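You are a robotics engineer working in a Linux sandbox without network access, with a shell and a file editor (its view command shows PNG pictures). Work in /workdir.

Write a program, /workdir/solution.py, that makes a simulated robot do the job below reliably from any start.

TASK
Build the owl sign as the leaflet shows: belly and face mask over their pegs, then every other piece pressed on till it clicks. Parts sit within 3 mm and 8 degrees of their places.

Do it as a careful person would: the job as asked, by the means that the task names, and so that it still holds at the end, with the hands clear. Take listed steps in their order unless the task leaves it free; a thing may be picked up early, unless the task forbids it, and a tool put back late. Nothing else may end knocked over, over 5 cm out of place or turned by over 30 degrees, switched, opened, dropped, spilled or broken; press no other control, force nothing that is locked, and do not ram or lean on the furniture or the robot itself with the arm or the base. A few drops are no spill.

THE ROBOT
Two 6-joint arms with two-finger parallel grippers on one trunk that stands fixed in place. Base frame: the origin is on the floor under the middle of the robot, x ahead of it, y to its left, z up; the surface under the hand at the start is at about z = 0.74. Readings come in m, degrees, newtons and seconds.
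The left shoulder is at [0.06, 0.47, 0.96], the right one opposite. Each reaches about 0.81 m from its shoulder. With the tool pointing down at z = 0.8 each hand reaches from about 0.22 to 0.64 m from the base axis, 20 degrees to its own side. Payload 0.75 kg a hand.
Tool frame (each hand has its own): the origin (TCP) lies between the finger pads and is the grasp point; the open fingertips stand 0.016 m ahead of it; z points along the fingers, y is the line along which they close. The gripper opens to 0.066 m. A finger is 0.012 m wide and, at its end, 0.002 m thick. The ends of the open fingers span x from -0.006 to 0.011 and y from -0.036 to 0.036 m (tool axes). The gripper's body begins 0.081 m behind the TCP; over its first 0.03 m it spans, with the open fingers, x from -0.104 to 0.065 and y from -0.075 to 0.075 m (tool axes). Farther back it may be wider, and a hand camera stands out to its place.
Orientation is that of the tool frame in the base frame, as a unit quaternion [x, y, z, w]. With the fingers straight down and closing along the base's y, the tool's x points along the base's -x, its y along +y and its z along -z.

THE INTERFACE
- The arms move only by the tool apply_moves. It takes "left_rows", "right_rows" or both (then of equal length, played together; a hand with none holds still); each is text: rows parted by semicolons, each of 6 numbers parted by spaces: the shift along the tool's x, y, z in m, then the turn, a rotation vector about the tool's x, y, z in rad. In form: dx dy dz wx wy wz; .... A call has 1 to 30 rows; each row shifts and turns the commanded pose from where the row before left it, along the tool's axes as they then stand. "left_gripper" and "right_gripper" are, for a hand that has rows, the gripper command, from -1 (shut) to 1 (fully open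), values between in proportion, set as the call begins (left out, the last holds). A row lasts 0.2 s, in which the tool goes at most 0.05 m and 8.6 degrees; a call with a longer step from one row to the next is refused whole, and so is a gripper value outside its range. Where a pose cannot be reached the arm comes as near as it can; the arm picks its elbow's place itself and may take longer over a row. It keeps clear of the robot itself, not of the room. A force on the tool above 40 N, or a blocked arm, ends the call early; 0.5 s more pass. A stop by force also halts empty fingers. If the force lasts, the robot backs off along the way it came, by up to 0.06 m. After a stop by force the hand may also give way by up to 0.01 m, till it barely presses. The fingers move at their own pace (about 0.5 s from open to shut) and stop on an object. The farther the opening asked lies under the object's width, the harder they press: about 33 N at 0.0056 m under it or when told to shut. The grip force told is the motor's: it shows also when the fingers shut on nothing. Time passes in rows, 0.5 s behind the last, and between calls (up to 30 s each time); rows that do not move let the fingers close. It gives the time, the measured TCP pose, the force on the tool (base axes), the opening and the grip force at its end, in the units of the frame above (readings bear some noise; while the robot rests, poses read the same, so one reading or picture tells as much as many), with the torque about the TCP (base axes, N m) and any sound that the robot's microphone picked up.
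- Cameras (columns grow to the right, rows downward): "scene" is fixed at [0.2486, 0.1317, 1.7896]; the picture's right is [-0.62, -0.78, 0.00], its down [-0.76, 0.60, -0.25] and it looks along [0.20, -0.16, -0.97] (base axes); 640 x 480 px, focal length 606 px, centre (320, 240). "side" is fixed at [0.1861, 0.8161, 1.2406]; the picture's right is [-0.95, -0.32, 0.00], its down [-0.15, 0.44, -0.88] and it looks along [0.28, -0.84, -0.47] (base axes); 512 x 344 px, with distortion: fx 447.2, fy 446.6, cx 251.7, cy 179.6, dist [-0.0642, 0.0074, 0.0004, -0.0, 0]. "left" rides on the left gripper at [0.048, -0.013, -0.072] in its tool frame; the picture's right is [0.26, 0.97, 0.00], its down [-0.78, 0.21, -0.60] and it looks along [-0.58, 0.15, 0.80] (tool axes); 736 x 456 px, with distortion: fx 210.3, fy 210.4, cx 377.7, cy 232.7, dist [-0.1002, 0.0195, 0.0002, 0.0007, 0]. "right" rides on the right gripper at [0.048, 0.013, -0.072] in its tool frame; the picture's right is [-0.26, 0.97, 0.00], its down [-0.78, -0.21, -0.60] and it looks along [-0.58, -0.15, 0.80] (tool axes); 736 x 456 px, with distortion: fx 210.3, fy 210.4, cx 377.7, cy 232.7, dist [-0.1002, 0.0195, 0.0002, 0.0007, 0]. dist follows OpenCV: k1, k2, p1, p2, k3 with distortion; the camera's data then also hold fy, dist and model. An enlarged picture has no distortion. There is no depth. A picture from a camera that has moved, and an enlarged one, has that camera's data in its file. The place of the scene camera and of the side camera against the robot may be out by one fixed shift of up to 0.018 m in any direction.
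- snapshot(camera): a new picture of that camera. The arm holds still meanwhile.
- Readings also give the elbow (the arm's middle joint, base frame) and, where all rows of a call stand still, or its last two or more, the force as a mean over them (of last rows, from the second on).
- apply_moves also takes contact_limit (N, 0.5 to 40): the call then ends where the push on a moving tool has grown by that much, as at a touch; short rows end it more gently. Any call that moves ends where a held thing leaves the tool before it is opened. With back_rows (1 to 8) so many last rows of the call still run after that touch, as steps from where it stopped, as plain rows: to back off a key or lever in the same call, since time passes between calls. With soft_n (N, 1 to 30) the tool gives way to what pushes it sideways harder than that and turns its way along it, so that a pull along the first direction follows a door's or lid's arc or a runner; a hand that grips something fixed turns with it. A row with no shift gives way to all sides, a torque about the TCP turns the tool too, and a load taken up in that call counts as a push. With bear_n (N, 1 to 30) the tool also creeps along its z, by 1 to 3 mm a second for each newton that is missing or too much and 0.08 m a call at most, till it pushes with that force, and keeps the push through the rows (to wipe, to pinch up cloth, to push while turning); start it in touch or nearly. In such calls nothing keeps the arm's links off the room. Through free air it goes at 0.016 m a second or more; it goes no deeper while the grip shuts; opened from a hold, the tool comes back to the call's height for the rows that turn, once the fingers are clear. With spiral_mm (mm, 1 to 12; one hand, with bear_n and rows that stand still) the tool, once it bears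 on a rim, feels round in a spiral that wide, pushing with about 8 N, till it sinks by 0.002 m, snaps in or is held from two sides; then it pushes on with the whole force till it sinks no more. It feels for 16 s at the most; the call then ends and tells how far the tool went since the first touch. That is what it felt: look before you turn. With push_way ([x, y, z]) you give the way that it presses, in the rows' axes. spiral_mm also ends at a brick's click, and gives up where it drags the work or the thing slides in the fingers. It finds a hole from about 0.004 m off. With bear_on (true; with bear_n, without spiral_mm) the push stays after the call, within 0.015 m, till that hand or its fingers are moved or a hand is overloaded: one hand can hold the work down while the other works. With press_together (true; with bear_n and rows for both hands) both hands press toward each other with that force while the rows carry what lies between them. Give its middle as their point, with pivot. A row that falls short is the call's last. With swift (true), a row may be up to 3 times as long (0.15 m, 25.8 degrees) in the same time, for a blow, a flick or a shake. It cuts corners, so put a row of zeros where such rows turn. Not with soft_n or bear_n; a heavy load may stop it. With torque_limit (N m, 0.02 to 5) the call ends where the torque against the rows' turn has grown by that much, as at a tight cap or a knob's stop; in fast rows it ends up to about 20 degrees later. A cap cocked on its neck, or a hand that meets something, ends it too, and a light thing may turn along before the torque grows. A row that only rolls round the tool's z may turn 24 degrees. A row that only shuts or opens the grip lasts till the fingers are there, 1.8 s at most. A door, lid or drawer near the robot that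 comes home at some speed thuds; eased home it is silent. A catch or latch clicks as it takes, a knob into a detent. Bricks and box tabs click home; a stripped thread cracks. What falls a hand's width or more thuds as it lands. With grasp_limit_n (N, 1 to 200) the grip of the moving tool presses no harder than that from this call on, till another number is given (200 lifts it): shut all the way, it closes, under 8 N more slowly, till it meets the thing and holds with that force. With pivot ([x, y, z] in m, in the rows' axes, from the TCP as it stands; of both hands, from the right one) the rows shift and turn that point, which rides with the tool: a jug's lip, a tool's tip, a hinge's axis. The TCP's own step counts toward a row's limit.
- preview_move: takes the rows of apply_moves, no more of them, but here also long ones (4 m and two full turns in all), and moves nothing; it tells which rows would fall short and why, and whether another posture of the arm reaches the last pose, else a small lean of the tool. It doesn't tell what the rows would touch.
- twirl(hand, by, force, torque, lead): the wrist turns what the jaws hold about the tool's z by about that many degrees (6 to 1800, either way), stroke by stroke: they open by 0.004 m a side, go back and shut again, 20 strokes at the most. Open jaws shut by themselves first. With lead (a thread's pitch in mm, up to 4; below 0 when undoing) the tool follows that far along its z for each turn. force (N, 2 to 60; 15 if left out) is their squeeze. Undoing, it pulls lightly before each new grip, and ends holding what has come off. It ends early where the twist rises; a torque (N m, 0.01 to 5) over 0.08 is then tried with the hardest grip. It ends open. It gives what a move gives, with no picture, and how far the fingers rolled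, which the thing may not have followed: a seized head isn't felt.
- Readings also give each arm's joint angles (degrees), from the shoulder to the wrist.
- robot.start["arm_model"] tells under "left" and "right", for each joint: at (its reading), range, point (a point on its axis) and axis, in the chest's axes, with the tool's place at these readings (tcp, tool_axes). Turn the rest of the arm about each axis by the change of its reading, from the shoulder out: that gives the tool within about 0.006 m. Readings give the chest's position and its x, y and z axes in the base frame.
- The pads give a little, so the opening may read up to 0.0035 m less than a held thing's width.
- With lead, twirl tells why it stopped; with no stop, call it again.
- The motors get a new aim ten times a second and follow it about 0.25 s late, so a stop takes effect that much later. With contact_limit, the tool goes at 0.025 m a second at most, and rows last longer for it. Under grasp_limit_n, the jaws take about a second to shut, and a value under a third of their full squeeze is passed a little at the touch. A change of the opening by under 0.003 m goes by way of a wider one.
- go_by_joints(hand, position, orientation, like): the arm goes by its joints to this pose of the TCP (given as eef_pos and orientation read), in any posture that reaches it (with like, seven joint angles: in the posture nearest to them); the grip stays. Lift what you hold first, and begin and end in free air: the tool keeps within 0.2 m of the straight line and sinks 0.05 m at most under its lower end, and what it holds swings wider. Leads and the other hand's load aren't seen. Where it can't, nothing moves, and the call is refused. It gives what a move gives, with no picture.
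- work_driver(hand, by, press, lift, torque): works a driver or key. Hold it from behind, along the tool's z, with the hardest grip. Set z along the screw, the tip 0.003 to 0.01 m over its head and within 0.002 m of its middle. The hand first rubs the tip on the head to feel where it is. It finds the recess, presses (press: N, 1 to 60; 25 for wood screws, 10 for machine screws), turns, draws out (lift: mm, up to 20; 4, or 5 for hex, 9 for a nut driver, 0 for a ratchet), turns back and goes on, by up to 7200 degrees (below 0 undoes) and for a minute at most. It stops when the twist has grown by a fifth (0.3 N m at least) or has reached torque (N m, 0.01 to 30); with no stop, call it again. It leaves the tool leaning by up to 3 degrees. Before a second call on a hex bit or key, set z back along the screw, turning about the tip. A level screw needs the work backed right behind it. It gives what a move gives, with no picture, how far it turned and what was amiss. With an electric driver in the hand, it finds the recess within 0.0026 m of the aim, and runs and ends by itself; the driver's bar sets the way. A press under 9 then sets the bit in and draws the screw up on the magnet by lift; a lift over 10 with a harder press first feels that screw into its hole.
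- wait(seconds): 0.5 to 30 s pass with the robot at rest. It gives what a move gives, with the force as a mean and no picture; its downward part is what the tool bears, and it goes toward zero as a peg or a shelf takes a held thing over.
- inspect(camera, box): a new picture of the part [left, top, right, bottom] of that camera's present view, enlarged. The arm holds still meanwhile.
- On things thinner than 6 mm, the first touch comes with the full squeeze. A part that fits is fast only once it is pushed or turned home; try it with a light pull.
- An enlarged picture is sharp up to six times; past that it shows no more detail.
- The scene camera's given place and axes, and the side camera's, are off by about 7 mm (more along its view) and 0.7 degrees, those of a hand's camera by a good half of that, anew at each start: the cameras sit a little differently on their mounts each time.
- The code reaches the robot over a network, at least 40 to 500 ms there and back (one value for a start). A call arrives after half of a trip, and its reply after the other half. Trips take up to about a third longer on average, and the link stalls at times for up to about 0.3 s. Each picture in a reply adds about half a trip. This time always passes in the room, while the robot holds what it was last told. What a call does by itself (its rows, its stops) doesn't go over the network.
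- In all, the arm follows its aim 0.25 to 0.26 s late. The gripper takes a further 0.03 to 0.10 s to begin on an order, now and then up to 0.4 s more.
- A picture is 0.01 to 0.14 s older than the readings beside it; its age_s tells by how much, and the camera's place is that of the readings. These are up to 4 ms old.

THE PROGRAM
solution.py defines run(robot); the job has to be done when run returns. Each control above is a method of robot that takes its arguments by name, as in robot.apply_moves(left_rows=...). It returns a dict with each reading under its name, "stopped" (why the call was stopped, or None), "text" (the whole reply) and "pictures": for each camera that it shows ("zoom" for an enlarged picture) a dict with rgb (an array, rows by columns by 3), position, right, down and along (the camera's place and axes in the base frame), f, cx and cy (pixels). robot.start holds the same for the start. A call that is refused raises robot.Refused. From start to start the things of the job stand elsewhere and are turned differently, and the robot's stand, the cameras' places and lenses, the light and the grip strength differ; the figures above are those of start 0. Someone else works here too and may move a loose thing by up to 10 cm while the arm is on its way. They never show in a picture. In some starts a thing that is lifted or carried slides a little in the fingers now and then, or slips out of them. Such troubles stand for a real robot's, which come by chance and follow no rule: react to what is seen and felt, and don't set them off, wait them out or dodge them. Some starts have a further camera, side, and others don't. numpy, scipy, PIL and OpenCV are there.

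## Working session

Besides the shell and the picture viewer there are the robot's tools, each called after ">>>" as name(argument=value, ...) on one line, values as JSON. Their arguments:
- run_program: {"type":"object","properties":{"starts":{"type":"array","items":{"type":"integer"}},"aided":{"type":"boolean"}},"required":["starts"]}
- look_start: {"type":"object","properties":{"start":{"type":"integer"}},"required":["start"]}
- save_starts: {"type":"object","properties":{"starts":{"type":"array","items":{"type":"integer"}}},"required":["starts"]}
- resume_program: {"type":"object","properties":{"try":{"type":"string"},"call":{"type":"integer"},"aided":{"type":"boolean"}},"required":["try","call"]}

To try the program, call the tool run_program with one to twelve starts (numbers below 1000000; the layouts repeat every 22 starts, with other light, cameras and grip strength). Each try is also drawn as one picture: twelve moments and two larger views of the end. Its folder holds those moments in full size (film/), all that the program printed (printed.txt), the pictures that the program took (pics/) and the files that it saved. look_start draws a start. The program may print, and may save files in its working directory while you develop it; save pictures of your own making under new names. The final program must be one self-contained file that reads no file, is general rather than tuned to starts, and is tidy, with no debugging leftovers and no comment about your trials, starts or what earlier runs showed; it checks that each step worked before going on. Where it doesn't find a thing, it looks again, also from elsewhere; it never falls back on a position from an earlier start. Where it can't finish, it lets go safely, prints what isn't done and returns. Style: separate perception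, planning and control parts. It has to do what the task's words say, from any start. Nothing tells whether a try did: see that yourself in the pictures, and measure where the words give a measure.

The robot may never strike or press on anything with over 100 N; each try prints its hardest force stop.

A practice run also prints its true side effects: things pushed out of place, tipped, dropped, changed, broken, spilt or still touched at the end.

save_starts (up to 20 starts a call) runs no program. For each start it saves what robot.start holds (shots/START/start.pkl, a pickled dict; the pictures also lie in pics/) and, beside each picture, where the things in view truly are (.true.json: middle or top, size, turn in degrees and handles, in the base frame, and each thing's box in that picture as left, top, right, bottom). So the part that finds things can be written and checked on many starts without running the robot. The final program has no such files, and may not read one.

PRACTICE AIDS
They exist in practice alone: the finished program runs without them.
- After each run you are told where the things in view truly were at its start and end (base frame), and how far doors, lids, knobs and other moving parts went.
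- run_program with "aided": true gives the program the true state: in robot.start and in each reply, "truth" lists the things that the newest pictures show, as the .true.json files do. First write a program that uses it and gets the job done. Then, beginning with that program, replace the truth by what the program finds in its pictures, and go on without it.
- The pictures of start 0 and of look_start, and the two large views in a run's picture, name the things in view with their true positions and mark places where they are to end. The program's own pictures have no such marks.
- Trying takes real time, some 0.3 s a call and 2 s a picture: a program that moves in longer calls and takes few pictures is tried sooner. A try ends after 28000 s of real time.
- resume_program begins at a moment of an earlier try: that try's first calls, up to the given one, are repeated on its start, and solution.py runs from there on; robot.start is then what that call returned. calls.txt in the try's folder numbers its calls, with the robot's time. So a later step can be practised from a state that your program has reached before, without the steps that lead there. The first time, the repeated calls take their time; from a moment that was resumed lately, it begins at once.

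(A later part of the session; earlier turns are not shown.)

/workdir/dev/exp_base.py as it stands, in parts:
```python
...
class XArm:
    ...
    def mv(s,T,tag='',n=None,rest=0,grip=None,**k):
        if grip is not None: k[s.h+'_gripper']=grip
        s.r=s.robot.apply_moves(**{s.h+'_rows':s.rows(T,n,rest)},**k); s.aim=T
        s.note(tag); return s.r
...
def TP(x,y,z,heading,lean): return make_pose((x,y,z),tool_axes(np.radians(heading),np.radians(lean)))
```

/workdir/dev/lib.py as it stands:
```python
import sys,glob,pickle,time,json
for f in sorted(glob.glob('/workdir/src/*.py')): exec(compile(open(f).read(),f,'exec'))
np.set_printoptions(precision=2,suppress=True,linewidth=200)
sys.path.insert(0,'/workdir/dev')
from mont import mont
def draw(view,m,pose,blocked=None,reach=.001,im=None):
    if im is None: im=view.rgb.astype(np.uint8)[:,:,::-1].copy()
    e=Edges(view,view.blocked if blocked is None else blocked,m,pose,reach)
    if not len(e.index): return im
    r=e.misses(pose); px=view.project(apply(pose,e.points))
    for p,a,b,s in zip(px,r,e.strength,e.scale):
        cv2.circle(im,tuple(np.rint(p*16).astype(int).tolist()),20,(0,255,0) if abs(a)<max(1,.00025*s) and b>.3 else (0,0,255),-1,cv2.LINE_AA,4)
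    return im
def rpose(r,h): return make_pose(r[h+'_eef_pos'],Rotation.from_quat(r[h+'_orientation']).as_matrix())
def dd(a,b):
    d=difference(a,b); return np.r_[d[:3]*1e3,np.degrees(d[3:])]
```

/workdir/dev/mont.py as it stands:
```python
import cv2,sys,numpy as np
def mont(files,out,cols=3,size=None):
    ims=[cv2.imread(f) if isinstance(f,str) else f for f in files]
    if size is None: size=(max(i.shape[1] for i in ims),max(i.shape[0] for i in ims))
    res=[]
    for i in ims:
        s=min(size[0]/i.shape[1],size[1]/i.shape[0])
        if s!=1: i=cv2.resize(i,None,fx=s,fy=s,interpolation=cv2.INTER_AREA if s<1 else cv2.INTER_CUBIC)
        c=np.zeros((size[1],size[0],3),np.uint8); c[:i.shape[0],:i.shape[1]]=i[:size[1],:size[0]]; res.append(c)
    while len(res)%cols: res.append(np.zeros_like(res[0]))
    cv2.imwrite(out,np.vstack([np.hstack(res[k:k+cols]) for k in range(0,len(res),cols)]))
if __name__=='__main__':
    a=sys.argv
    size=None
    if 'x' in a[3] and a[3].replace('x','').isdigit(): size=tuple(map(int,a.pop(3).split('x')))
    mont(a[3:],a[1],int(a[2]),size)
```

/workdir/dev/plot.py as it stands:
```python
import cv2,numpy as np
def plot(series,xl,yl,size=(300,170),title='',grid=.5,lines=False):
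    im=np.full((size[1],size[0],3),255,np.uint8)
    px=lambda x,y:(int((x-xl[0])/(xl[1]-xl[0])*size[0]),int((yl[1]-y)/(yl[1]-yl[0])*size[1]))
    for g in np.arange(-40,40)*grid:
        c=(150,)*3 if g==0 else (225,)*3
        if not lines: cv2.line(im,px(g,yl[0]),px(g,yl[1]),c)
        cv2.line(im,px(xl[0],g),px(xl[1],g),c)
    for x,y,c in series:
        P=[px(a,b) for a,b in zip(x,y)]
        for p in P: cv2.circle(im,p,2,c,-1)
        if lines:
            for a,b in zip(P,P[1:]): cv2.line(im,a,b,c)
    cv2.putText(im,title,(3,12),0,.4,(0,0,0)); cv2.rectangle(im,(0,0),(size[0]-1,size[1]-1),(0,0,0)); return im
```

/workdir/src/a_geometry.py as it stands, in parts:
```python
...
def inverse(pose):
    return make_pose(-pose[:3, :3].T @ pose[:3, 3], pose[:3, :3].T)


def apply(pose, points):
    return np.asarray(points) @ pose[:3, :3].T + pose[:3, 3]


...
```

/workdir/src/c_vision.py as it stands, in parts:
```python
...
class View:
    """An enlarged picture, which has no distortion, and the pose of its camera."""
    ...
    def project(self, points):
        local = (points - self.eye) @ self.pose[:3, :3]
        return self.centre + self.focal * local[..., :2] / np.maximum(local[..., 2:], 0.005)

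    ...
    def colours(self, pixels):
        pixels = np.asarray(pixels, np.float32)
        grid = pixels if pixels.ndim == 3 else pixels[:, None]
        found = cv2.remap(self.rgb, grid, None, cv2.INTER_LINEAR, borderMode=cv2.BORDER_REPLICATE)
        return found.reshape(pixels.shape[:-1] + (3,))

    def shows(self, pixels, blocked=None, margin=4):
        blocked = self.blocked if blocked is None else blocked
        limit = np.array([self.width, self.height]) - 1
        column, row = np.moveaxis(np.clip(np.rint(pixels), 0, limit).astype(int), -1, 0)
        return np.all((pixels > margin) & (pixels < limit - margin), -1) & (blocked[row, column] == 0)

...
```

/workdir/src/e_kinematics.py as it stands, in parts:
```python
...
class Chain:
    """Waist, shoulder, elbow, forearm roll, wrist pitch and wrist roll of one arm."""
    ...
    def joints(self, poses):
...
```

```bash
cd /workdir && cat > dev/t9.py <<'EOF'
exec(open('/workdir/dev/lib.py').read())
L,S=pickle.load(open(f'runs/010_start21/log.pkl','rb')); K=Chain(S['arm_model']['left'],S['chest position'])
B=np.array([[.707,-.707,0],[.707,.707,0],[0,0,1]])
for e in L:
    if e['tag']:
        d=dd(rpose(e['r'],'left'),e['aim']); print(e['tag'],(B@d[:3]).round(1),(np.delete(e['r']['left_joint angles'],2)*[-1,1,1,-1,1,-1]-np.degrees(K.joints(e['aim']))).round(1))
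EOF
python3 dev/t9.py
```

```text
base [1.6 0.1 9.2] [ 0.  -0.6 -0.4 -0.1  0.6 -0.1]
tiny [ 1.2 -0.1  8.1] [ 0.  -0.6 -0.3 -0.1  0.4 -0.1]
tiny [ 1.1 -0.1  7.7] [ 0.  -0.6 -0.3 -0.1  0.4 -0.1]
tiny [ 1.  -0.3  7.3] [ 0.  -0.6 -0.2 -0.1  0.4 -0.1]
tiny [ 0.8 -0.4  6.9] [ 0.  -0.5 -0.2 -0.1  0.4 -0.1]
tiny [ 0.6 -0.3  6.7] [ 0.  -0.5 -0.2 -0.2  0.4 -0.1]
tiny [ 0.4 -0.3  6.4] [ 0.  -0.5 -0.2 -0.2  0.4 -0.1]
tiny [ 0.5 -0.2  6.1] [ 0.  -0.5 -0.1 -0.2  0.4 -0.1]
tiny [ 0.4 -0.1  5.8] [ 0.  -0.5 -0.1 -0.2  0.4 -0.1]
ab1 [ 1.1 -0.3  8. ] [ 0.  -0.6 -0.2 -0.2  0.3 -0.1]
ab1 [ 1.6 -0.5  9. ] [ 0.  -0.6 -0.4 -0.2  0.5 -0.1]
ab1 [ 2.8 -0.3  8.4] [ 0.  -0.3 -0.9 -0.2  0.7 -0.1]
ab1 [ 2.2 -0.1  8.3] [ 0.  -0.4 -0.7 -0.2  0.6  0. ]
ab1 [ 2.4 -0.3  8.6] [ 0.  -0.4 -0.8 -0.2  0.7  0. ]
ab1 [ 2.1 -0.4  7.8] [ 0.  -0.4 -0.7 -0.2  0.6  0. ]
ab6 [ 2.5 -0.3  8.6] [ 0.  -0.4 -0.8 -0.2  0.7  0. ]
ab6 [ 1.8 -0.2  7.8] [ 0.  -0.4 -0.6 -0.2  0.6  0. ]
ab6 [ 2.3 -0.1  8.1] [ 0.  -0.4 -0.7 -0.2  0.6  0. ]
ab6 [ 2.4 -0.3  8. ] [ 0.  -0.4 -0.7 -0.2  0.6 -0.1]
ab6 [ 3.2 -0.4  8.7] [ 0.  -0.2 -1.1 -0.2  0.9 -0.1]
ab6 [ 3.  -0.4  7.6] [ 0.  -0.1 -1.2 -0.2  0.9 -0.1]
tan [ 2.8 -1.   6.8] [-0.1 -0.1 -1.  -0.2  0.8 -0.2]
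tan [ 2.5 -1.4  6.5] [-0.1 -0.1 -1.  -0.1  0.8 -0.3]
tan [ 2.5 -2.   6.2] [-0.2 -0.1 -1.  -0.1  0.8 -0.1]
tan [ 2.3 -2.4  5.9] [-0.2 -0.  -0.9 -0.1  0.8 -0.2]
tan [ 2.3 -2.7  5.6] [-0.3 -0.  -0.9 -0.1  0.8 -0.3]
tan [ 2.1 -2.6  5.4] [-0.2 -0.  -0.9 -0.1  0.7 -0.2]
tan [ 2.1 -3.1  5.2] [-0.3 -0.  -0.9 -0.1  0.7 -0.3]
tan [ 2.3 -2.9  5.1] [-0.2 -0.  -0.9 -0.1  0.7 -0.2]
tan [ 1.8 -2.4  4.9] [-0.2 -0.  -0.9 -0.1  0.7 -0.2]
tan [ 1.8 -2.9  4.7] [-0.2 -0.  -0.9 -0.1  0.7 -0.3]
tan [ 1.9 -2.7  4.5] [-0.2 -0.  -0.9 -0.2  0.7 -0.3]
tan [ 1.9 -2.7  4.3] [-0.3  0.1 -0.9 -0.1  0.7 -0.2]
tan [ 1.6 -2.3  4.3] [-0.2  0.1 -0.9 -0.2  0.7 -0.2]
tan [ 1.6 -2.8  4.2] [-0.3  0.1 -0.9 -0.1  0.7 -0.3]
tan [ 1.6 -2.8  3.9] [-0.2  0.1 -0.9 -0.2  0.7 -0.3]
tan [ 1.5 -3.3  3.8] [-0.3  0.1 -0.8 -0.2  0.7 -0.4]
rad [ 0.9 -3.2  3.6] [-0.3 -0.  -0.6 -0.2  0.6 -0.4]
rad [ 0.4 -2.9  3.6] [-0.3 -0.1 -0.5 -0.2  0.5 -0.2]
rad [ 0.3 -2.2  3.3] [-0.2 -0.2 -0.3 -0.2  0.4 -0.2]
rad [-0.2 -2.1  2.2] [-0.2 -0.1 -0.2 -0.2  0.4 -0.2]
rad [ 0.6 -2.2  2.6] [-0.2 -0.  -0.5 -0.2  0.5 -0.2]
rad [ 0.4 -2.2  2.8] [-0.2 -0.  -0.4 -0.3  0.5 -0.1]
rad [ 0.1 -2.1  2.9] [-0.2 -0.1 -0.2 -0.3  0.4 -0.1]
rad [-0.3 -2.1  3. ] [-0.2 -0.2  0.  -0.3  0.3 -0.1]
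rad [-0.6 -2.   2.4] [-0.2 -0.3  0.  -0.3  0.2 -0.1]
rad [-0.9 -1.9  2.6] [-0.2 -0.3  0.1 -0.3  0.1 -0.1]
rad [-0.9 -1.6  3.1] [-0.2 -0.4  0.1 -0.3  0.2 -0.1]
rad [-1.2 -1.5  3.2] [-0.1 -0.5  0.2 -0.3  0.1 -0.1]
rad [-1.  -1.6  2.9] [-0.1 -0.4  0.1 -0.3  0.2 -0.1]
rad [-1.2 -1.6  3.3] [-0.1 -0.4  0.2 -0.3  0.2 -0.1]
rad [-1.1 -1.8  3.4] [-0.1 -0.5  0.3 -0.3  0.3 -0.1]
rad [-1.1 -1.7  2.9] [-0.1 -0.4  0.3 -0.3  0.2 -0.1]
down [-1.5 -1.5  3. ] [-0.1 -0.4  0.1 -0.3  0.5 -0.1]
down [-1.5 -1.8  3.8] [-0.1 -0.3 -0.  -0.3  0.7 -0.1]
down [-0.9 -1.4  3.7] [-0.1 -0.3 -0.1 -0.3  0.7 -0.1]
down [-0.4 -1.4  3.8] [-0.1 -0.3 -0.3 -0.3  0.7 -0.1]
down [-0.7 -1.4  3.5] [-0.1 -0.2 -0.3 -0.3  0.8 -0.1]
down [ 0.7 -1.3  6.2] [-0.1 -0.3 -0.4 -0.3  0.7 -0.1]
down [ 0.9 -1.5  6.9] [-0.1 -0.4 -0.5 -0.3  0.8 -0.2]
down [ 1.  -1.4  6.6] [-0.1 -0.3 -0.5 -0.3  0.7 -0.2]
down [ 1.1 -1.3  7.3] [-0.1 -0.4 -0.6 -0.3  0.9 -0.2]
down [ 1.5 -1.5  6.8] [-0.1 -0.3 -0.7 -0.3  0.8 -0.2]
down [ 1.5 -1.3  6.9] [-0.1 -0.3 -0.7 -0.2  0.9 -0.2]
down [ 1.8 -1.3  6.7] [-0.1 -0.2 -0.8 -0.2  0.8 -0.2]
```

```bash
cd /workdir
cat dev/colours.py; python3 dev/colours.py | cut -c1-220 | tail -24; python3 - <<'EOF'
import pickle
for n in range(22):
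    S=pickle.load(open(f'/workdir/shots/{n}/start.pkl','rb')); p=S['pictures']
    print(n,{k:(v['rgb'].shape[1],round(v['f']),'d' if 'dist' in v else '') for k,v in p.items()},p['scene']['position'].round(2),p['scene']['along'].round(2))
EOF
```

```text
import pickle,json,numpy as np,cv2,sys
sys.path.insert(0,'dev')
from rect import *
# brightest coloured pixels of each thing in each start picture
np.set_printoptions(precision=2,suppress=True,linewidth=200)
rows={}
for i in range(22):
    s=pickle.load(open(f'shots/{i}/start.pkl','rb'))
    for c,p in s['pictures'].items():
        t=json.load(open(f'shots/{i}/pics/000_{c}.true.json'))
        for th in t['things']:
            if 'box' not in th: continue
            l,tp,r,b=th['box']
            l,tp=max(l,0),max(tp,0)
            crop=p['rgb'][tp:b,l:r]
            if crop.size==0: continue
            rows.setdefault(th['name'],[]).append((c,cv2.resize(crop,(42,42),interpolation=cv2.INTER_AREA)))
out=[]
for n,l in rows.items():
    if 'leaflet' in n: continue
    for cams in(('scene',),('left','right')):
        ims=[x for c,x in l if c in cams][:44]
        ims+=[np.zeros((42,42,3),np.uint8)]*(44-len(ims))
        out.append(np.hstack(ims))
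cv2.imwrite('view/a.png',np.vstack(out)[:,:,::-1])
0 {'scene': (640, 606, ''), 'right': (736, 210, 'd'), 'left': (736, 210, 'd'), 'side': (512, 447, 'd')} [0.25 0.13 1.79] [ 0.2  -0.16 -0.97]
1 {'scene': (640, 659, ''), 'right': (736, 210, 'd'), 'left': (736, 210, 'd'), 'side': (512, 447, 'd')} [0.04 0.15 2.04] [ 0.35 -0.22 -0.91]
2 {'scene': (640, 659, ''), 'right': (736, 210, 'd'), 'left': (736, 210, 'd'), 'side': (512, 447, 'd')} [0.07 0.14 2.13] [ 0.25 -0.09 -0.96]
3 {'scene': (640, 523, ''), 'right': (736, 210, 'd'), 'left': (736, 210, 'd'), 'side': (512, 447, 'd')} [0.25 0.36 1.76] [ 0.11 -0.34 -0.93]
4 {'scene': (640, 508, ''), 'right': (736, 210, 'd'), 'left': (736, 210, 'd'), 'side': (512, 381, 'd')} [0.25 0.04 1.81] [ 0.12  0.   -0.99]
5 {'scene': (640, 559, ''), 'right': (736, 210, 'd'), 'left': (736, 210, 'd'), 'side': (512, 406, 'd')} [0.2  0.11 1.77] [ 0.28 -0.1  -0.96]
6 {'scene': (640, 527, ''), 'right': (736, 210, 'd'), 'left': (736, 210, 'd'), 'side': (512, 447, 'd')} [ 0.33 -0.15  1.71] [ 0.17  0.09 -0.98]
7 {'scene': (640, 659, ''), 'right': (736, 210, 'd'), 'left': (736, 210, 'd'), 'side': (512, 430, 'd')} [-0.03  0.21  2.07] [ 0.36 -0.19 -0.91]
8 {'scene': (640, 431, ''), 'right': (736, 210, 'd'), 'left': (736, 210, 'd'), 'side': (512, 420, 'd')} [ 0.2  -0.11  1.8 ] [ 0.22  0.11 -0.97]
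9 {'scene': (640, 659, ''), 'right': (736, 210, 'd'), 'left': (736, 210, 'd'), 'side': (512, 417, 'd')} [0.18 0.13 2.09] [ 0.18 -0.2  -0.96]
10 {'scene': (640, 554, ''), 'right': (736, 210, 'd'), 'left': (736, 210, 'd'), 'side': (512, 423, 'd')} [0.08 0.18 1.76] [ 0.35 -0.23 -0.91]
11 {'scene': (640, 452, ''), 'right': (736, 210, 'd'), 'left': (736, 210, 'd'), 'side': (512, 447, 'd')} [0.48 0.11 1.8 ] [-0.01 -0.13 -0.99]
12 {'scene': (640, 659, ''), 'right': (736, 210, 'd'), 'left': (736, 210, 'd'), 'side': (512, 447, 'd')} [0.17 0.2  2.07] [ 0.28 -0.18 -0.94]
13 {'scene': (640, 659, ''), 'right': (736, 210, 'd'), 'left': (736, 210, 'd'), 'side': (512, 447, 'd')} [0.08 0.36 2.14] [ 0.25 -0.27 -0.93]
14 {'scene': (640, 470, ''), 'right': (736, 210, 'd'), 'left': (736, 210, 'd'), 'side': (512, 416, 'd')} [ 0.29 -0.09  1.79] [ 0.13  0.05 -0.99]
15 {'scene': (640, 622, ''), 'right': (736, 210, 'd'), 'left': (736, 210, 'd'), 'side': (512, 447, 'd')} [ 0.24 -0.    1.73] [ 0.29 -0.07 -0.95]
16 {'scene': (640, 608, ''), 'right': (736, 210, 'd'), 'left': (736, 210, 'd'), 'side': (512, 441, 'd')} [ 0.28 -0.18  1.79] [ 0.13  0.19 -0.97]
17 {'scene': (640, 523, ''), 'right': (736, 210, 'd'), 'left': (736, 210, 'd'), 'side': (512, 437, 'd')} [0.28 0.06 1.79] [ 0.09 -0.13 -0.99]
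18 {'scene': (640, 496, ''), 'right': (736, 210, 'd'), 'left': (736, 210, 'd'), 'side': (512, 422, 'd')} [0.2  0.04 1.81] [ 0.23 -0.03 -0.97]
19 {'scene': (640, 584, ''), 'right': (736, 210, 'd'), 'left': (736, 210, 'd'), 'side': (512, 380, 'd')} [0.19 0.18 1.78] [ 0.26 -0.26 -0.93]
20 {'scene': (640, 491, ''), 'right': (736, 210, 'd'), 'left': (736, 210, 'd'), 'side': (512, 405, 'd')} [0.32 0.28 1.75] [ 0.14 -0.3  -0.95]
21 {'scene': (640, 573, ''), 'right': (736, 210, 'd'), 'left': (736, 210, 'd'), 'side': (512, 447, 'd')} [0.24 0.06 1.76] [ 0.18 -0.14 -0.97]
```

```bash
cd /workdir && for d in runs/00[1-7]*; do echo $d $(ls $d/pics/*.png | xargs -n1 basename | sed 's/.png//' | tr '\n' ' ' | cut -c1-200); done; python3 - <<'EOF'
import pickle
L=pickle.load(open('/workdir/runs/007_start0/log.pkl','rb'))
print(type(L),[ (e.get('tag'),list(e.keys())) if isinstance(e,dict) else type(e) for e in L][:6] if isinstance(L,list) else L.keys())
EOF
df -h /workdir | tail -1
```

```text
runs/003_start5 000_left 000_right 000_scene 000_side
runs/004_start6 000_left 000_right 000_scene 000_side 001_zoom 002_zoom 003_zoom 004_zoom 005_zoom 006_zoom
runs/005_start7 000_left 000_right 000_scene 000_side 004_scene 005_zoom 006_zoom 007_zoom 008_zoom 009_zoom 010_zoom 011_zoom 012_zoom 013_zoom 014_zoom 015_zoom 016_zoom 018_zoom 019_zoom 020_zoom 053_left 054_zoom
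runs/006_start2 000_left 000_right 000_scene 000_side
runs/006_start3 000_left 000_right 000_scene 000_side
runs/006_start4 000_left 000_right 000_scene 000_side
runs/006_start8 000_left 000_right 000_scene 000_side
runs/007_start0 000_left 000_right 000_scene 000_side 004_scene 005_zoom 006_zoom 007_zoom 008_zoom 009_zoom 010_zoom 011_zoom 012_zoom 013_zoom 014_zoom 015_zoom 016_zoom 017_zoom 018_zoom 019_zoom 020_zoom 024_left
runs/007_start10 000_left 000_right 000_scene 000_side 004_scene 005_zoom 006_zoom 007_zoom 008_zoom 009_zoom 010_zoom 011_zoom 012_zoom 013_zoom 014_zoom 016_zoom 017_zoom 018_zoom 019_zoom 020_zoom 021_zoom 025_left
runs/007_start17 000_left 000_right 000_scene 000_side 004_scene 005_zoom 006_zoom 007_zoom 008_zoom 009_zoom 010_zoom 011_zoom 012_zoom 013_zoom 014_zoom 015_zoom 016_zoom 017_zoom 018_zoom 020_zoom 021_zoom 025_left
runs/007_start20 000_left 000_right 000_scene 000_side 004_scene 005_zoom 006_zoom 007_zoom 008_zoom 009_zoom 010_zoom 011_zoom 012_zoom 013_zoom 014_zoom 015_zoom 016_zoom 017_zoom 018_zoom 019_zoom 020_zoom 024_left
<class 'list'> [(None, ['stopped', 'text', 'taken', 'truth', 'pictures', 'name', 'cam']), (None, ['stopped', 'text', '2.58 times; it has an f, cx and cy of its own', 'truth', 'pictures', 'name', 'cam']), (None, ['stopped', 'text', '6.00 times; it has an f, cx and cy of its own', 'truth', 'pictures', 'name', 'cam']), (None, ['stopped', 'text', '6.00 times; it has an f, cx and cy of its own', 'truth', 'pictures', 'name', 'cam']), (None, ['stopped', 'text', '6.00 times; it has an f, cx and cy of its own', 'truth', 'pictures', 'name', 'cam']), (None, ['stopped', 'text', '6.00 times; it has an f, cx and cy of its own', 'truth', 'pictures', 'name', 'cam'])]
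/dev/vda        252G  1.9G   80G   3% /
```

View /workdir/view/a.png

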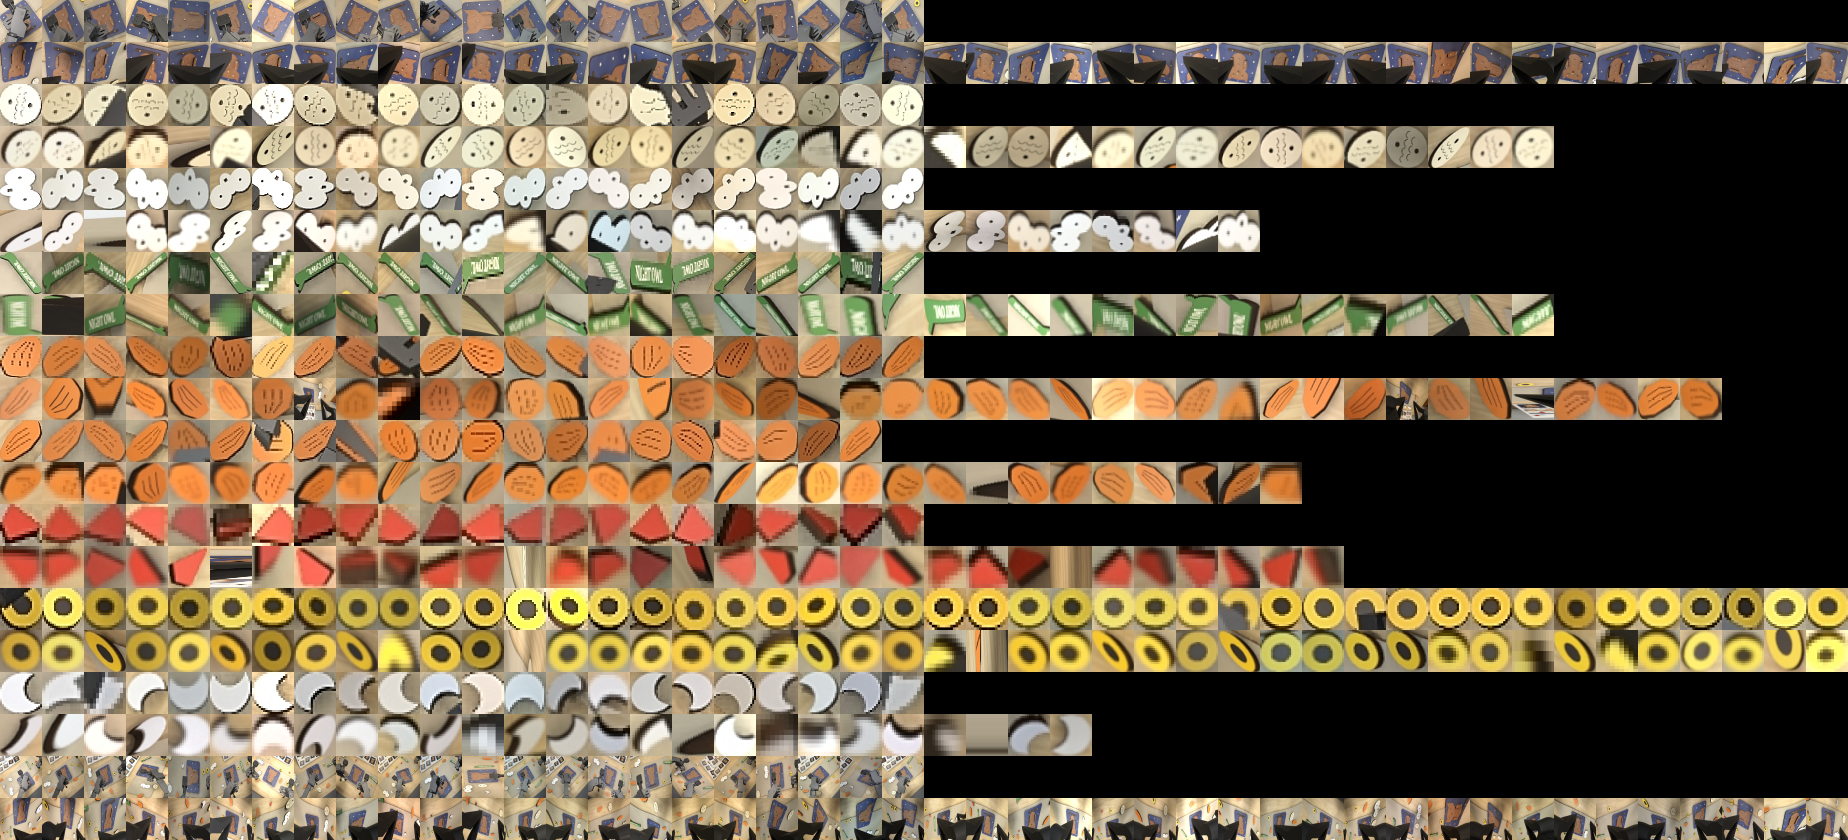

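```bash
cd /workdir && cat > src/d_cameras.py <<'EOF'


# ----------------------------------------------------------------------------
# Perception: taking pictures
# ----------------------------------------------------------------------------

class Camera:
    """Takes enlarged pictures of chosen parts of a camera's view."""

    def __init__(self, robot, name):
        self.robot, self.name = robot, name
        picture = robot.start["pictures"][name]
        self.lens = View(picture)
        self.distortion = np.array(picture.get("dist", np.zeros(5)), float)
        self.size = np.array([self.lens.width, self.lens.height], float)

    def pixels(self, local):
        """Where the plain, distorted picture shows these points of the camera's frame."""
        flat = np.clip(local[:, :2] / np.maximum(local[:, 2:], 0.01), -1.7, 1.7)
        squared = np.sum(flat ** 2, 1, keepdims=True)
        k1, k2, _, _, k3 = self.distortion
        return self.lens.centre + self.lens.focal * flat * (1 + squared * (k1 + squared * (k2 + squared * k3)))

    def enlarge(self, low, high):
        span = self.size * np.clip(np.max((high - low) / self.size), 1 / 6, 1)
        corner = np.clip((low + high - span) / 2, 0, self.size - span)
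        box = np.rint(np.r_[corner, corner + span]).astype(int).tolist()
        return View(self.robot.inspect(camera=self.name, box=box)["pictures"]["zoom"])

    def mosaic(self, local, zoom):
        """One view of all these points of the camera's frame, pieced together from enlarged pictures."""
        pixels = self.pixels(local)
        low, high = np.clip(pixels.min(0), 0, self.size), np.clip(pixels.max(0), 0, self.size)
        counts = np.maximum(np.ceil((high - low) * zoom / self.size), 1).astype(int)
        cell = (high - low) / counts
        tiles = [self.enlarge(low + cell * place - 3, low + cell * (place + np.ones(2)) + 3)
                 for place in np.ndindex(*counts)]
        whole = copy.copy(tiles[0])
        corners = np.array([(np.array([[0, 0], [t.width, t.height]]) - t.centre) / t.focal for t in tiles])
        whole.centre = -corners[:, 0].min(0) * whole.focal
        whole.width, whole.height = (corners[:, 1].max(0) * whole.focal + whole.centre).astype(int)
        whole.rgb = np.zeros((whole.height, whole.width, 3), np.float32)
        whole.blocked = np.ones((whole.height, whole.width), np.uint8)
        for tile in tiles:
            scale = whole.focal / tile.focal
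            warp = np.c_[np.diag(scale), whole.centre - scale * tile.centre]
            for source, target in ((tile.rgb, whole.rgb), (tile.blocked, whole.blocked)):
                cv2.warpAffine(source, warp, (whole.width, whole.height), target, borderMode=cv2.BORDER_TRANSPARENT)
        return whole
EOF
sed -i '1i import copy\n' src/a_geometry.py
cat > dev/exp6.py <<'EOF'
def run(robot):
    A=XArm(robot,'left'); R=XArm(robot,'right'); R.mv(TP(.25,-.53,1.02,0,0)); A.mv(TP(.25,.53,1.02,0,0))
    c=Camera(robot,'scene'); P=np.array([(x,y,.75) for x in(.2,.8) for y in(-.52,.52)])
    v=c.mosaic(apply(inverse(c.lens.given_pose),P),2.2)
    d=dict(v.__dict__); d['rgb']=d['rgb'].astype(np.uint8)
    pickle.dump((d,robot.snapshot(camera='scene')['truth']),open('mosaic.pkl','wb'))
EOF
cat src/a_geometry.py src/c_vision.py src/d_cameras.py src/e_kinematics.py dev/exp_base.py dev/exp6.py > solution.py
```

```text
(no output)
```

>>> run_program(starts=[221,222,223,224,225,226,228,229,233,237,238,239], aided=true)

```text
start 221: the program ran to its end; ended at 6 s after 9 calls; force stops 0; side effects: none; picture: runs/011_start221/film.png
truly, at the start (base frame, m): owl plaque middle [0.478, -0.083, 0.764], turned -91.0 degrees; owl belly middle [0.642, 0.109, 0.75], turned -148.0 degrees; owl face mask middle [0.518, 0.209, 0.754], turned 72.0 degrees; owl branch middle [0.337, -0.435, 0.753], turned 79.0 degrees; owl right wing middle [0.331, -0.223, 0.75], turned -14.0 degrees; owl left wing middle [0.419, 0.189, 0.754], turned 13.0 degrees; owl beak middle [0.668, -0.273, 0.745], turned 62.0 degrees; owl eye middle [0.462, -0.374, 0.754], turned 94.0 degrees; owl eye middle [0.536, -0.281, 0.754], turned -122.0 degrees; owl moon middle [0.424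, 0.083, 0.754], turned -24.0 degrees; beige work board middle [0.483, -0.083, 0.744], turned -91.0 degrees
truly, at the end (base frame, m): owl plaque middle [0.478, -0.083, 0.764], turned -91.0 degrees; owl belly middle [0.642, 0.109, 0.75], turned -148.0 degrees; owl face mask middle [0.518, 0.209, 0.754], turned 72.0 degrees; owl branch middle [0.337, -0.435, 0.753], turned 79.0 degrees; owl right wing middle [0.331, -0.223, 0.75], turned -14.0 degrees; owl left wing middle [0.419, 0.189, 0.754], turned 13.0 degrees; owl beak middle [0.668, -0.273, 0.745], turned 62.0 degrees; owl eye middle [0.462, -0.374, 0.754], turned 94.0 degrees; owl eye middle [0.536, -0.281, 0.754], turned -122.0 degrees; owl moon middle [0.424, 0.083, 0.754], turned -24.0 degrees

start 222: the program ran to its end; ended at 8 s after 9 calls; force stops 0; side effects: none; picture: runs/011_start222/film.png
truly, at the start (base frame, m): owl plaque middle [0.488, 0.025, 0.764], turned -90.0 degrees; owl belly middle [0.382, 0.293, 0.754], turned 98.0 degrees; owl face mask middle [0.619, 0.264, 0.754], turned 174.0 degrees; owl branch middle [0.628, -0.256, 0.754], turned 46.0 degrees; owl right wing middle [0.29, -0.015, 0.745], turned -58.0 degrees; owl left wing middle [0.487, 0.259, 0.754], turned 130.0 degrees; owl beak middle [0.392, -0.208, 0.754], turned 171.0 degrees; owl eye middle [0.312, -0.273, 0.745], turned 177.0 degrees; owl eye middle [0.457, -0.137, 0.754], turned 61.0 degrees; owl moon middle [0.345, 0.19, 0.75], turned 118.0 degrees; beige work board middle [0.493, 0.025, 0.744], turned -90.0 degrees
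truly, at the end (base frame, m): owl plaque middle [0.488, 0.025, 0.764], turned -90.0 degrees; owl belly middle [0.382, 0.293, 0.754], turned 98.0 degrees; owl face mask middle [0.619, 0.264, 0.754], turned 174.0 degrees; owl branch middle [0.628, -0.256, 0.754], turned 46.0 degrees; owl right wing middle [0.29, -0.015, 0.745], turned -58.0 degrees; owl left wing middle [0.487, 0.259, 0.754], turned 130.0 degrees; owl beak middle [0.392, -0.208, 0.754], turned 171.0 degrees; owl eye middle [0.312, -0.273, 0.745], turned 177.0 degrees; owl eye middle [0.457, -0.137, 0.754], turned 61.0 degrees; owl moon middle [0.345, 0.19, 0.75], turned 118.0 degrees

start 223: the program ran to its end; ended at 9 s after 9 calls; force stops 0; side effects: none; picture: runs/011_start223/film.png
truly, at the start (base frame, m): owl plaque middle [0.527, -0.024, 0.764], turned -89.0 degrees; owl belly middle [0.356, 0.193, 0.754], turned 16.0 degrees; owl face mask middle [0.463, 0.221, 0.754], turned 178.0 degrees; owl branch middle [0.627, -0.235, 0.754], turned 51.0 degrees; owl right wing middle [0.327, -0.202, 0.75], turned 70.0 degrees; owl left wing middle [0.459, 0.366, 0.754], turned -24.0 degrees; owl beak middle [0.3, -0.022, 0.745], turned -143.0 degrees; owl eye middle [0.425, -0.299, 0.754], turned -124.0 degrees; owl eye middle [0.355, -0.278, 0.753], turned -120.0 degrees; owl moon middle [0.697, 0.23, 0.745], turned -12.0 degrees; beige work board middle [0.493, 0.025, 0.744], turned -90.0 degrees
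truly, at the end (base frame, m): owl plaque middle [0.527, -0.024, 0.764], turned -89.0 degrees; owl belly middle [0.356, 0.193, 0.754], turned 16.0 degrees; owl face mask middle [0.463, 0.221, 0.754], turned 178.0 degrees; owl branch middle [0.627, -0.235, 0.754], turned 51.0 degrees; owl right wing middle [0.327, -0.202, 0.75], turned 70.0 degrees; owl left wing middle [0.459, 0.366, 0.754], turned -24.0 degrees; owl beak middle [0.3, -0.022, 0.745], turned -143.0 degrees; owl eye middle [0.425, -0.299, 0.754], turned -124.0 degrees; owl eye middle [0.355, -0.278, 0.753], turned -120.0 degrees; owl moon middle [0.697, 0.23, 0.745], turned -12.0 degrees

start 224: the program ran to its end; ended at 7 s after 7 calls; force stops 0; side effects: none; picture: runs/011_start224/film.png
truly, at the start (base frame, m): owl plaque middle [0.494, -0.037, 0.764], turned -2.0 degrees; owl belly middle [0.622, 0.351, 0.754], turned -7.0 degrees; owl face mask middle [0.409, 0.357, 0.754], turned 83.0 degrees; owl branch middle [0.344, -0.306, 0.749], turned 88.0 degrees; owl right wing middle [0.644, -0.254, 0.751], turned -104.0 degrees; owl left wing middle [0.348, 0.208, 0.752], turned 102.0 degrees; owl beak middle [0.291, -0.068, 0.745], turned -56.0 degrees; owl eye middle [0.532, -0.209, 0.754], turned 63.0 degrees; owl eye middle [0.545, -0.271, 0.754], turned -173.0 degrees; owl moon middle [0.565, 0.132, 0.754], turned -151.0 degrees; beige work board middle [0.493, 0.025, 0.744], turned -90.0 degrees
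truly, at the end (base frame, m): owl plaque middle [0.494, -0.037, 0.764], turned -2.0 degrees; owl belly middle [0.622, 0.351, 0.754], turned -7.0 degrees; owl face mask middle [0.409, 0.357, 0.754], turned 83.0 degrees; owl branch middle [0.344, -0.306, 0.749], turned 88.0 degrees; owl right wing middle [0.644, -0.254, 0.751], turned -104.0 degrees; owl left wing middle [0.348, 0.208, 0.752], turned 102.0 degrees; owl beak middle [0.291, -0.068, 0.745], turned -56.0 degrees; owl eye middle [0.532, -0.209, 0.754], turned 63.0 degrees; owl eye middle [0.545, -0.271, 0.754], turned -173.0 degrees; owl moon middle [0.565, 0.132, 0.754], turned -151.0 degrees

start 225: the program ran to its end; ended at 7 s after 7 calls; force stops 0; side effects: none; picture: runs/011_start225/film.png
truly, at the start (base frame, m): owl plaque middle [0.476, 0.08, 0.764], turned -89.0 degrees; owl belly middle [0.311, 0.336, 0.745], turned -31.0 degrees; owl face mask middle [0.695, 0.338, 0.745], turned 110.0 degrees; owl branch middle [0.517, -0.143, 0.754], turned -177.0 degrees; owl right wing middle [0.327, -0.179, 0.751], turned -109.0 degrees; owl left wing middle [0.552, 0.264, 0.754], turned 13.0 degrees; owl beak middle [0.335, -0.061, 0.753], turned 84.0 degrees; owl eye middle [0.523, -0.073, 0.754], turned 105.0 degrees; owl eye middle [0.523, -0.25, 0.754], turned -19.0 degrees; owl moon middle [0.419, 0.24, 0.754], turned 180.0 degrees; beige work board middle [0.481, 0.08, 0.744], turned -89.0 degrees
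truly, at the end (base frame, m): owl plaque middle [0.476, 0.08, 0.764], turned -89.0 degrees; owl belly middle [0.311, 0.336, 0.745], turned -31.0 degrees; owl face mask middle [0.695, 0.338, 0.745], turned 110.0 degrees; owl branch middle [0.517, -0.143, 0.754], turned -177.0 degrees; owl right wing middle [0.327, -0.179, 0.751], turned -109.0 degrees; owl left wing middle [0.552, 0.264, 0.754], turned 13.0 degrees; owl beak middle [0.335, -0.061, 0.753], turned 84.0 degrees; owl eye middle [0.523, -0.073, 0.754], turned 105.0 degrees; owl eye middle [0.523, -0.25, 0.754], turned -19.0 degrees; owl moon middle [0.419, 0.24, 0.754], turned 180.0 degrees

start 226: the program ran to its end; ended at 9 s after 12 calls; force stops 0; side effects: none; picture: runs/011_start226/film.png
truly, at the start (base frame, m): owl plaque middle [0.462, -0.068, 0.764], turned -91.0 degrees; owl belly middle [0.412, 0.121, 0.754], turned -134.0 degrees; owl face mask middle [0.556, 0.182, 0.754], turned 90.0 degrees; owl branch middle [0.471, -0.411, 0.754], turned -1.0 degrees; owl right wing middle [0.481, -0.226, 0.754], turned 83.0 degrees; owl left wing middle [0.317, 0.112, 0.75], turned -144.0 degrees; owl beak middle [0.642, -0.31, 0.745], turned -135.0 degrees; owl eye middle [0.494, -0.34, 0.754], turned -31.0 degrees; owl eye middle [0.604, -0.165, 0.753], turned 86.0 degrees; owl moon middle [0.661, 0.094, 0.745], turned 145.0 degrees; beige work board middle [0.467, -0.068, 0.744], turned -91.0 degrees
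truly, at the end (base frame, m): owl plaque middle [0.462, -0.068, 0.764], turned -91.0 degrees; owl belly middle [0.412, 0.121, 0.754], turned -134.0 degrees; owl face mask middle [0.556, 0.182, 0.754], turned 90.0 degrees; owl branch middle [0.471, -0.411, 0.754], turned -1.0 degrees; owl right wing middle [0.481, -0.226, 0.754], turned 83.0 degrees; owl left wing middle [0.317, 0.112, 0.75], turned -144.0 degrees; owl beak middle [0.642, -0.31, 0.745], turned -135.0 degrees; owl eye middle [0.494, -0.34, 0.754], turned -31.0 degrees; owl eye middle [0.604, -0.165, 0.753], turned 86.0 degrees; owl moon middle [0.661, 0.094, 0.745], turned 145.0 degrees

start 228: the program ran to its end; ended at 8 s after 7 calls; force stops 0; side effects: none; picture: runs/011_start228/film.png
truly, at the start (base frame, m): owl plaque middle [0.488, 0.025, 0.764], turned -90.0 degrees; owl belly middle [0.352, 0.198, 0.752], turned 4.0 degrees; owl face mask middle [0.633, 0.368, 0.753], turned 80.0 degrees; owl branch middle [0.566, -0.264, 0.754], turned 81.0 degrees; owl right wing middle [0.312, -0.162, 0.745], turned -16.0 degrees; owl left wing middle [0.435, 0.192, 0.754], turned -4.0 degrees; owl beak middle [0.667, 0.118, 0.745], turned 55.0 degrees; owl eye middle [0.382, -0.371, 0.745], turned -88.0 degrees; owl eye middle [0.496, -0.255, 0.754], turned -175.0 degrees; owl moon middle [0.545, 0.402, 0.745], turned 126.0 degrees; beige work board middle [0.493, 0.025, 0.744], turned -90.0 degrees
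truly, at the end (base frame, m): owl plaque middle [0.488, 0.025, 0.764], turned -90.0 degrees; owl belly middle [0.352, 0.198, 0.752], turned 4.0 degrees; owl face mask middle [0.633, 0.368, 0.753], turned 80.0 degrees; owl branch middle [0.566, -0.264, 0.754], turned 81.0 degrees; owl right wing middle [0.312, -0.162, 0.745], turned -16.0 degrees; owl left wing middle [0.435, 0.192, 0.754], turned -4.0 degrees; owl beak middle [0.667, 0.118, 0.745], turned 55.0 degrees; owl eye middle [0.382, -0.371, 0.745], turned -88.0 degrees; owl eye middle [0.496, -0.255, 0.754], turned -175.0 degrees; owl moon middle [0.545, 0.402, 0.745], turned 126.0 degrees

start 229: the program ran to its end; ended at 8 s after 7 calls; force stops 0; side effects: none; picture: runs/011_start229/film.png
truly, at the start (base frame, m): owl plaque middle [0.432, -0.11, 0.764], turned 62.0 degrees; owl belly middle [0.46, 0.097, 0.754], turned 74.0 degrees; owl face mask middle [0.452, 0.261, 0.754], turned -1.0 degrees; owl branch middle [0.618, -0.323, 0.754], turned 0.0 degrees; owl right wing middle [0.458, -0.419, 0.753], turned -178.0 degrees; owl left wing middle [0.645, 0.056, 0.751], turned -118.0 degrees; owl beak middle [0.615, -0.241, 0.754], turned 60.0 degrees; owl eye middle [0.372, -0.296, 0.754], turned -17.0 degrees; owl eye middle [0.63, -0.134, 0.752], turned -103.0 degrees; owl moon middle [0.403, 0.188, 0.754], turned 78.0 degrees; beige work board middle [0.492, -0.072, 0.744], turned -92.0 degrees
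truly, at the end (base frame, m): owl plaque middle [0.432, -0.11, 0.764], turned 62.0 degrees; owl belly middle [0.46, 0.097, 0.754], turned 74.0 degrees; owl face mask middle [0.452, 0.261, 0.754], turned -1.0 degrees; owl branch middle [0.618, -0.323, 0.754], turned 0.0 degrees; owl right wing middle [0.458, -0.419, 0.753], turned -178.0 degrees; owl left wing middle [0.645, 0.056, 0.751], turned -118.0 degrees; owl beak middle [0.615, -0.241, 0.754], turned 60.0 degrees; owl eye middle [0.372, -0.296, 0.754], turned -17.0 degrees; owl eye middle [0.63, -0.134, 0.752], turned -103.0 degrees; owl moon middle [0.403, 0.188, 0.754], turned 78.0 degrees

start 233: the program ran to its end; ended at 9 s after 7 calls; force stops 0; side effects: none; picture: runs/011_start233/film.png
truly, at the start (base frame, m): owl plaque middle [0.515, 0.024, 0.764], turned -179.0 degrees; owl belly middle [0.343, 0.172, 0.751], turned 89.0 degrees; owl face mask middle [0.575, 0.228, 0.754], turned 93.0 degrees; owl branch middle [0.618, -0.283, 0.754], turned -174.0 degrees; owl right wing middle [0.453, -0.214, 0.754], turned -91.0 degrees; owl left wing middle [0.52, 0.38, 0.751], turned -35.0 degrees; owl beak middle [0.288, -0.114, 0.745], turned -173.0 degrees; owl eye middle [0.314, 0.009, 0.745], turned 1.0 degrees; owl eye middle [0.54, -0.191, 0.754], turned -163.0 degrees; owl moon middle [0.629, 0.369, 0.753], turned 3.0 degrees; beige work board middle [0.493, 0.025, 0.744], turned -90.0 degrees
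truly, at the end (base frame, m): owl plaque middle [0.515, 0.024, 0.764], turned -179.0 degrees; owl belly middle [0.343, 0.172, 0.751], turned 89.0 degrees; owl face mask middle [0.575, 0.228, 0.754], turned 93.0 degrees; owl branch middle [0.618, -0.283, 0.754], turned -174.0 degrees; owl right wing middle [0.453, -0.214, 0.754], turned -91.0 degrees; owl left wing middle [0.52, 0.38, 0.751], turned -35.0 degrees; owl beak middle [0.288, -0.114, 0.745], turned -173.0 degrees; owl eye middle [0.314, 0.009, 0.745], turned 1.0 degrees; owl eye middle [0.54, -0.191, 0.754], turned -163.0 degrees; owl moon middle [0.629, 0.369, 0.753], turned 3.0 degrees

start 237: the program ran to its end; ended at 7 s after 9 calls; force stops 0; side effects: none; picture: runs/011_start237/film.png
truly, at the start (base frame, m): owl plaque middle [0.416, -0.009, 0.764], turned 170.0 degrees; owl belly middle [0.61, 0.002, 0.754], turned 32.0 degrees; owl face mask middle [0.609, 0.139, 0.754], turned 77.0 degrees; owl branch middle [0.539, -0.313, 0.754], turned 83.0 degrees; owl right wing middle [0.287, -0.295, 0.745], turned 10.0 degrees; owl left wing middle [0.393, 0.239, 0.754], turned 109.0 degrees; owl beak middle [0.343, -0.317, 0.752], turned 169.0 degrees; owl eye middle [0.443, -0.169, 0.754], turned -83.0 degrees; owl eye middle [0.586, -0.164, 0.754], turned -31.0 degrees; owl moon middle [0.481, 0.319, 0.754], turned -70.0 degrees; beige work board middle [0.494, 0.002, 0.744], turned -92.0 degrees
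truly, at the end (base frame, m): owl plaque middle [0.416, -0.009, 0.764], turned 170.0 degrees; owl belly middle [0.61, 0.002, 0.754], turned 32.0 degrees; owl face mask middle [0.609, 0.139, 0.754], turned 77.0 degrees; owl branch middle [0.539, -0.313, 0.754], turned 83.0 degrees; owl right wing middle [0.287, -0.295, 0.745], turned 10.0 degrees; owl left wing middle [0.393, 0.239, 0.754], turned 109.0 degrees; owl beak middle [0.343, -0.317, 0.752], turned 169.0 degrees; owl eye middle [0.443, -0.169, 0.754], turned -83.0 degrees; owl eye middle [0.586, -0.164, 0.754], turned -31.0 degrees; owl moon middle [0.481, 0.319, 0.754], turned -70.0 degrees

start 238: the program ran to its end; ended at 8 s after 7 calls; force stops 0; side effects: none; picture: runs/011_start238/film.png
truly, at the start (base frame, m): owl plaque middle [0.538, 0.025, 0.764], turned -90.0 degrees; owl belly middle [0.429, 0.341, 0.754], turned 111.0 degrees; owl face mask middle [0.598, 0.192, 0.754], turned 1.0 degrees; owl branch middle [0.725, -0.206, 0.745], turned -82.0 degrees; owl right wing middle [0.296, -0.182, 0.745], turned -95.0 degrees; owl left wing middle [0.351, -0.027, 0.745], turned -26.0 degrees; owl beak middle [0.585, -0.196, 0.754], turned 0.0 degrees; owl eye middle [0.527, -0.207, 0.754], turned -148.0 degrees; owl eye middle [0.366, -0.337, 0.745], turned 158.0 degrees; owl moon middle [0.622, 0.346, 0.754], turned 99.0 degrees; beige work board middle [0.543, 0.025, 0.744], turned -90.0 degrees
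truly, at the end (base frame, m): owl plaque middle [0.538, 0.025, 0.764], turned -90.0 degrees; owl belly middle [0.429, 0.341, 0.754], turned 111.0 degrees; owl face mask middle [0.598, 0.192, 0.754], turned 1.0 degrees; owl branch middle [0.725, -0.206, 0.745], turned -82.0 degrees; owl right wing middle [0.296, -0.182, 0.745], turned -95.0 degrees; owl left wing middle [0.351, -0.027, 0.745], turned -26.0 degrees; owl beak middle [0.585, -0.196, 0.754], turned 0.0 degrees; owl eye middle [0.527, -0.207, 0.754], turned -148.0 degrees; owl eye middle [0.366, -0.337, 0.745], turned 158.0 degrees; owl moon middle [0.622, 0.346, 0.754], turned 99.0 degrees

start 239: the program ran to its end; ended at 9 s after 7 calls; force stops 0; side effects: none; picture: runs/011_start239/film.png
truly, at the start (base frame, m): owl plaque middle [0.538, -0.025, 0.764], turned -90.0 degrees; owl belly middle [0.348, 0.171, 0.745], turned 0.0 degrees; owl face mask middle [0.682, 0.205, 0.753], turned -130.0 degrees; owl branch middle [0.612, -0.353, 0.754], turned -93.0 degrees; owl right wing middle [0.274, -0.146, 0.745], turned 159.0 degrees; owl left wing middle [0.507, 0.289, 0.754], turned 142.0 degrees; owl beak middle [0.464, -0.369, 0.752], turned 113.0 degrees; owl eye middle [0.722, -0.29, 0.745], turned -135.0 degrees; owl eye middle [0.373, -0.169, 0.745], turned 69.0 degrees; owl moon middle [0.595, 0.311, 0.754], turned -91.0 degrees; beige work board middle [0.543, -0.025, 0.744], turned -90.0 degrees
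truly, at the end (base frame, m): owl plaque middle [0.538, -0.025, 0.764], turned -90.0 degrees; owl belly middle [0.348, 0.171, 0.745], turned 0.0 degrees; owl face mask middle [0.682, 0.205, 0.753], turned -130.0 degrees; owl branch middle [0.612, -0.353, 0.754], turned -93.0 degrees; owl right wing middle [0.274, -0.146, 0.745], turned 159.0 degrees; owl left wing middle [0.507, 0.289, 0.754], turned 142.0 degrees; owl beak middle [0.464, -0.369, 0.752], turned 113.0 degrees; owl eye middle [0.722, -0.29, 0.745], turned -135.0 degrees; owl eye middle [0.373, -0.169, 0.745], turned 69.0 degrees; owl moon middle [0.595, 0.311, 0.754], turned -91.0 degrees
```

```bash
cd /workdir
cat >> dev/lib.py <<'EOF'
def to_view(d):
    v=View.__new__(View); v.__dict__.update(d); v.rgb=v.rgb.astype(np.float32); return v
def load_mosaic(f):
    d,t=pickle.load(open(f,'rb')); return to_view(d),t
EOF
cat > dev/t10.py <<'EOF'
exec(open('/workdir/dev/lib.py').read())
ims=[]
for f in sorted(glob.glob('runs/011*/mosaic.pkl')):
    v,t=load_mosaic(f)
    X,Y=np.meshgrid(np.arange(.85,.15,-.002),np.arange(.55,-.55,-.002),indexing='ij')
    px=v.project(np.stack([X,Y,X*0+.759],-1)); im=v.colours(px); im[~v.shows(px)]=0
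    ims.append(im.astype(np.uint8)[:,:,::-1]); print(v.rgb.shape,v.focal,end=' ')
mont(ims,'view/a.png',3,(500,320))
EOF
python3 dev/t10.py
```

```text
(1233, 1262, 3) [1221.9 1221.9] (1181, 1265, 3) [1623.1 1623.1] (1074, 1266, 3) [1150.4 1150.4] (945, 1210, 3) [1027.5 1027.5] (940, 1132, 3) [878.4 878.4] (1392, 1830, 3) [1624.5 1624.5] (940, 1129, 3) [912.8 912.8] (919, 1257, 3) [1197.1 1197.1] (875, 1262, 3) [1661.5 1661.5] (1238, 1259, 3) [1389.8 1389.8] (881, 1260, 3) [1221.9 1221.9] (914, 1262, 3) [1556.2 1556.2] 
```

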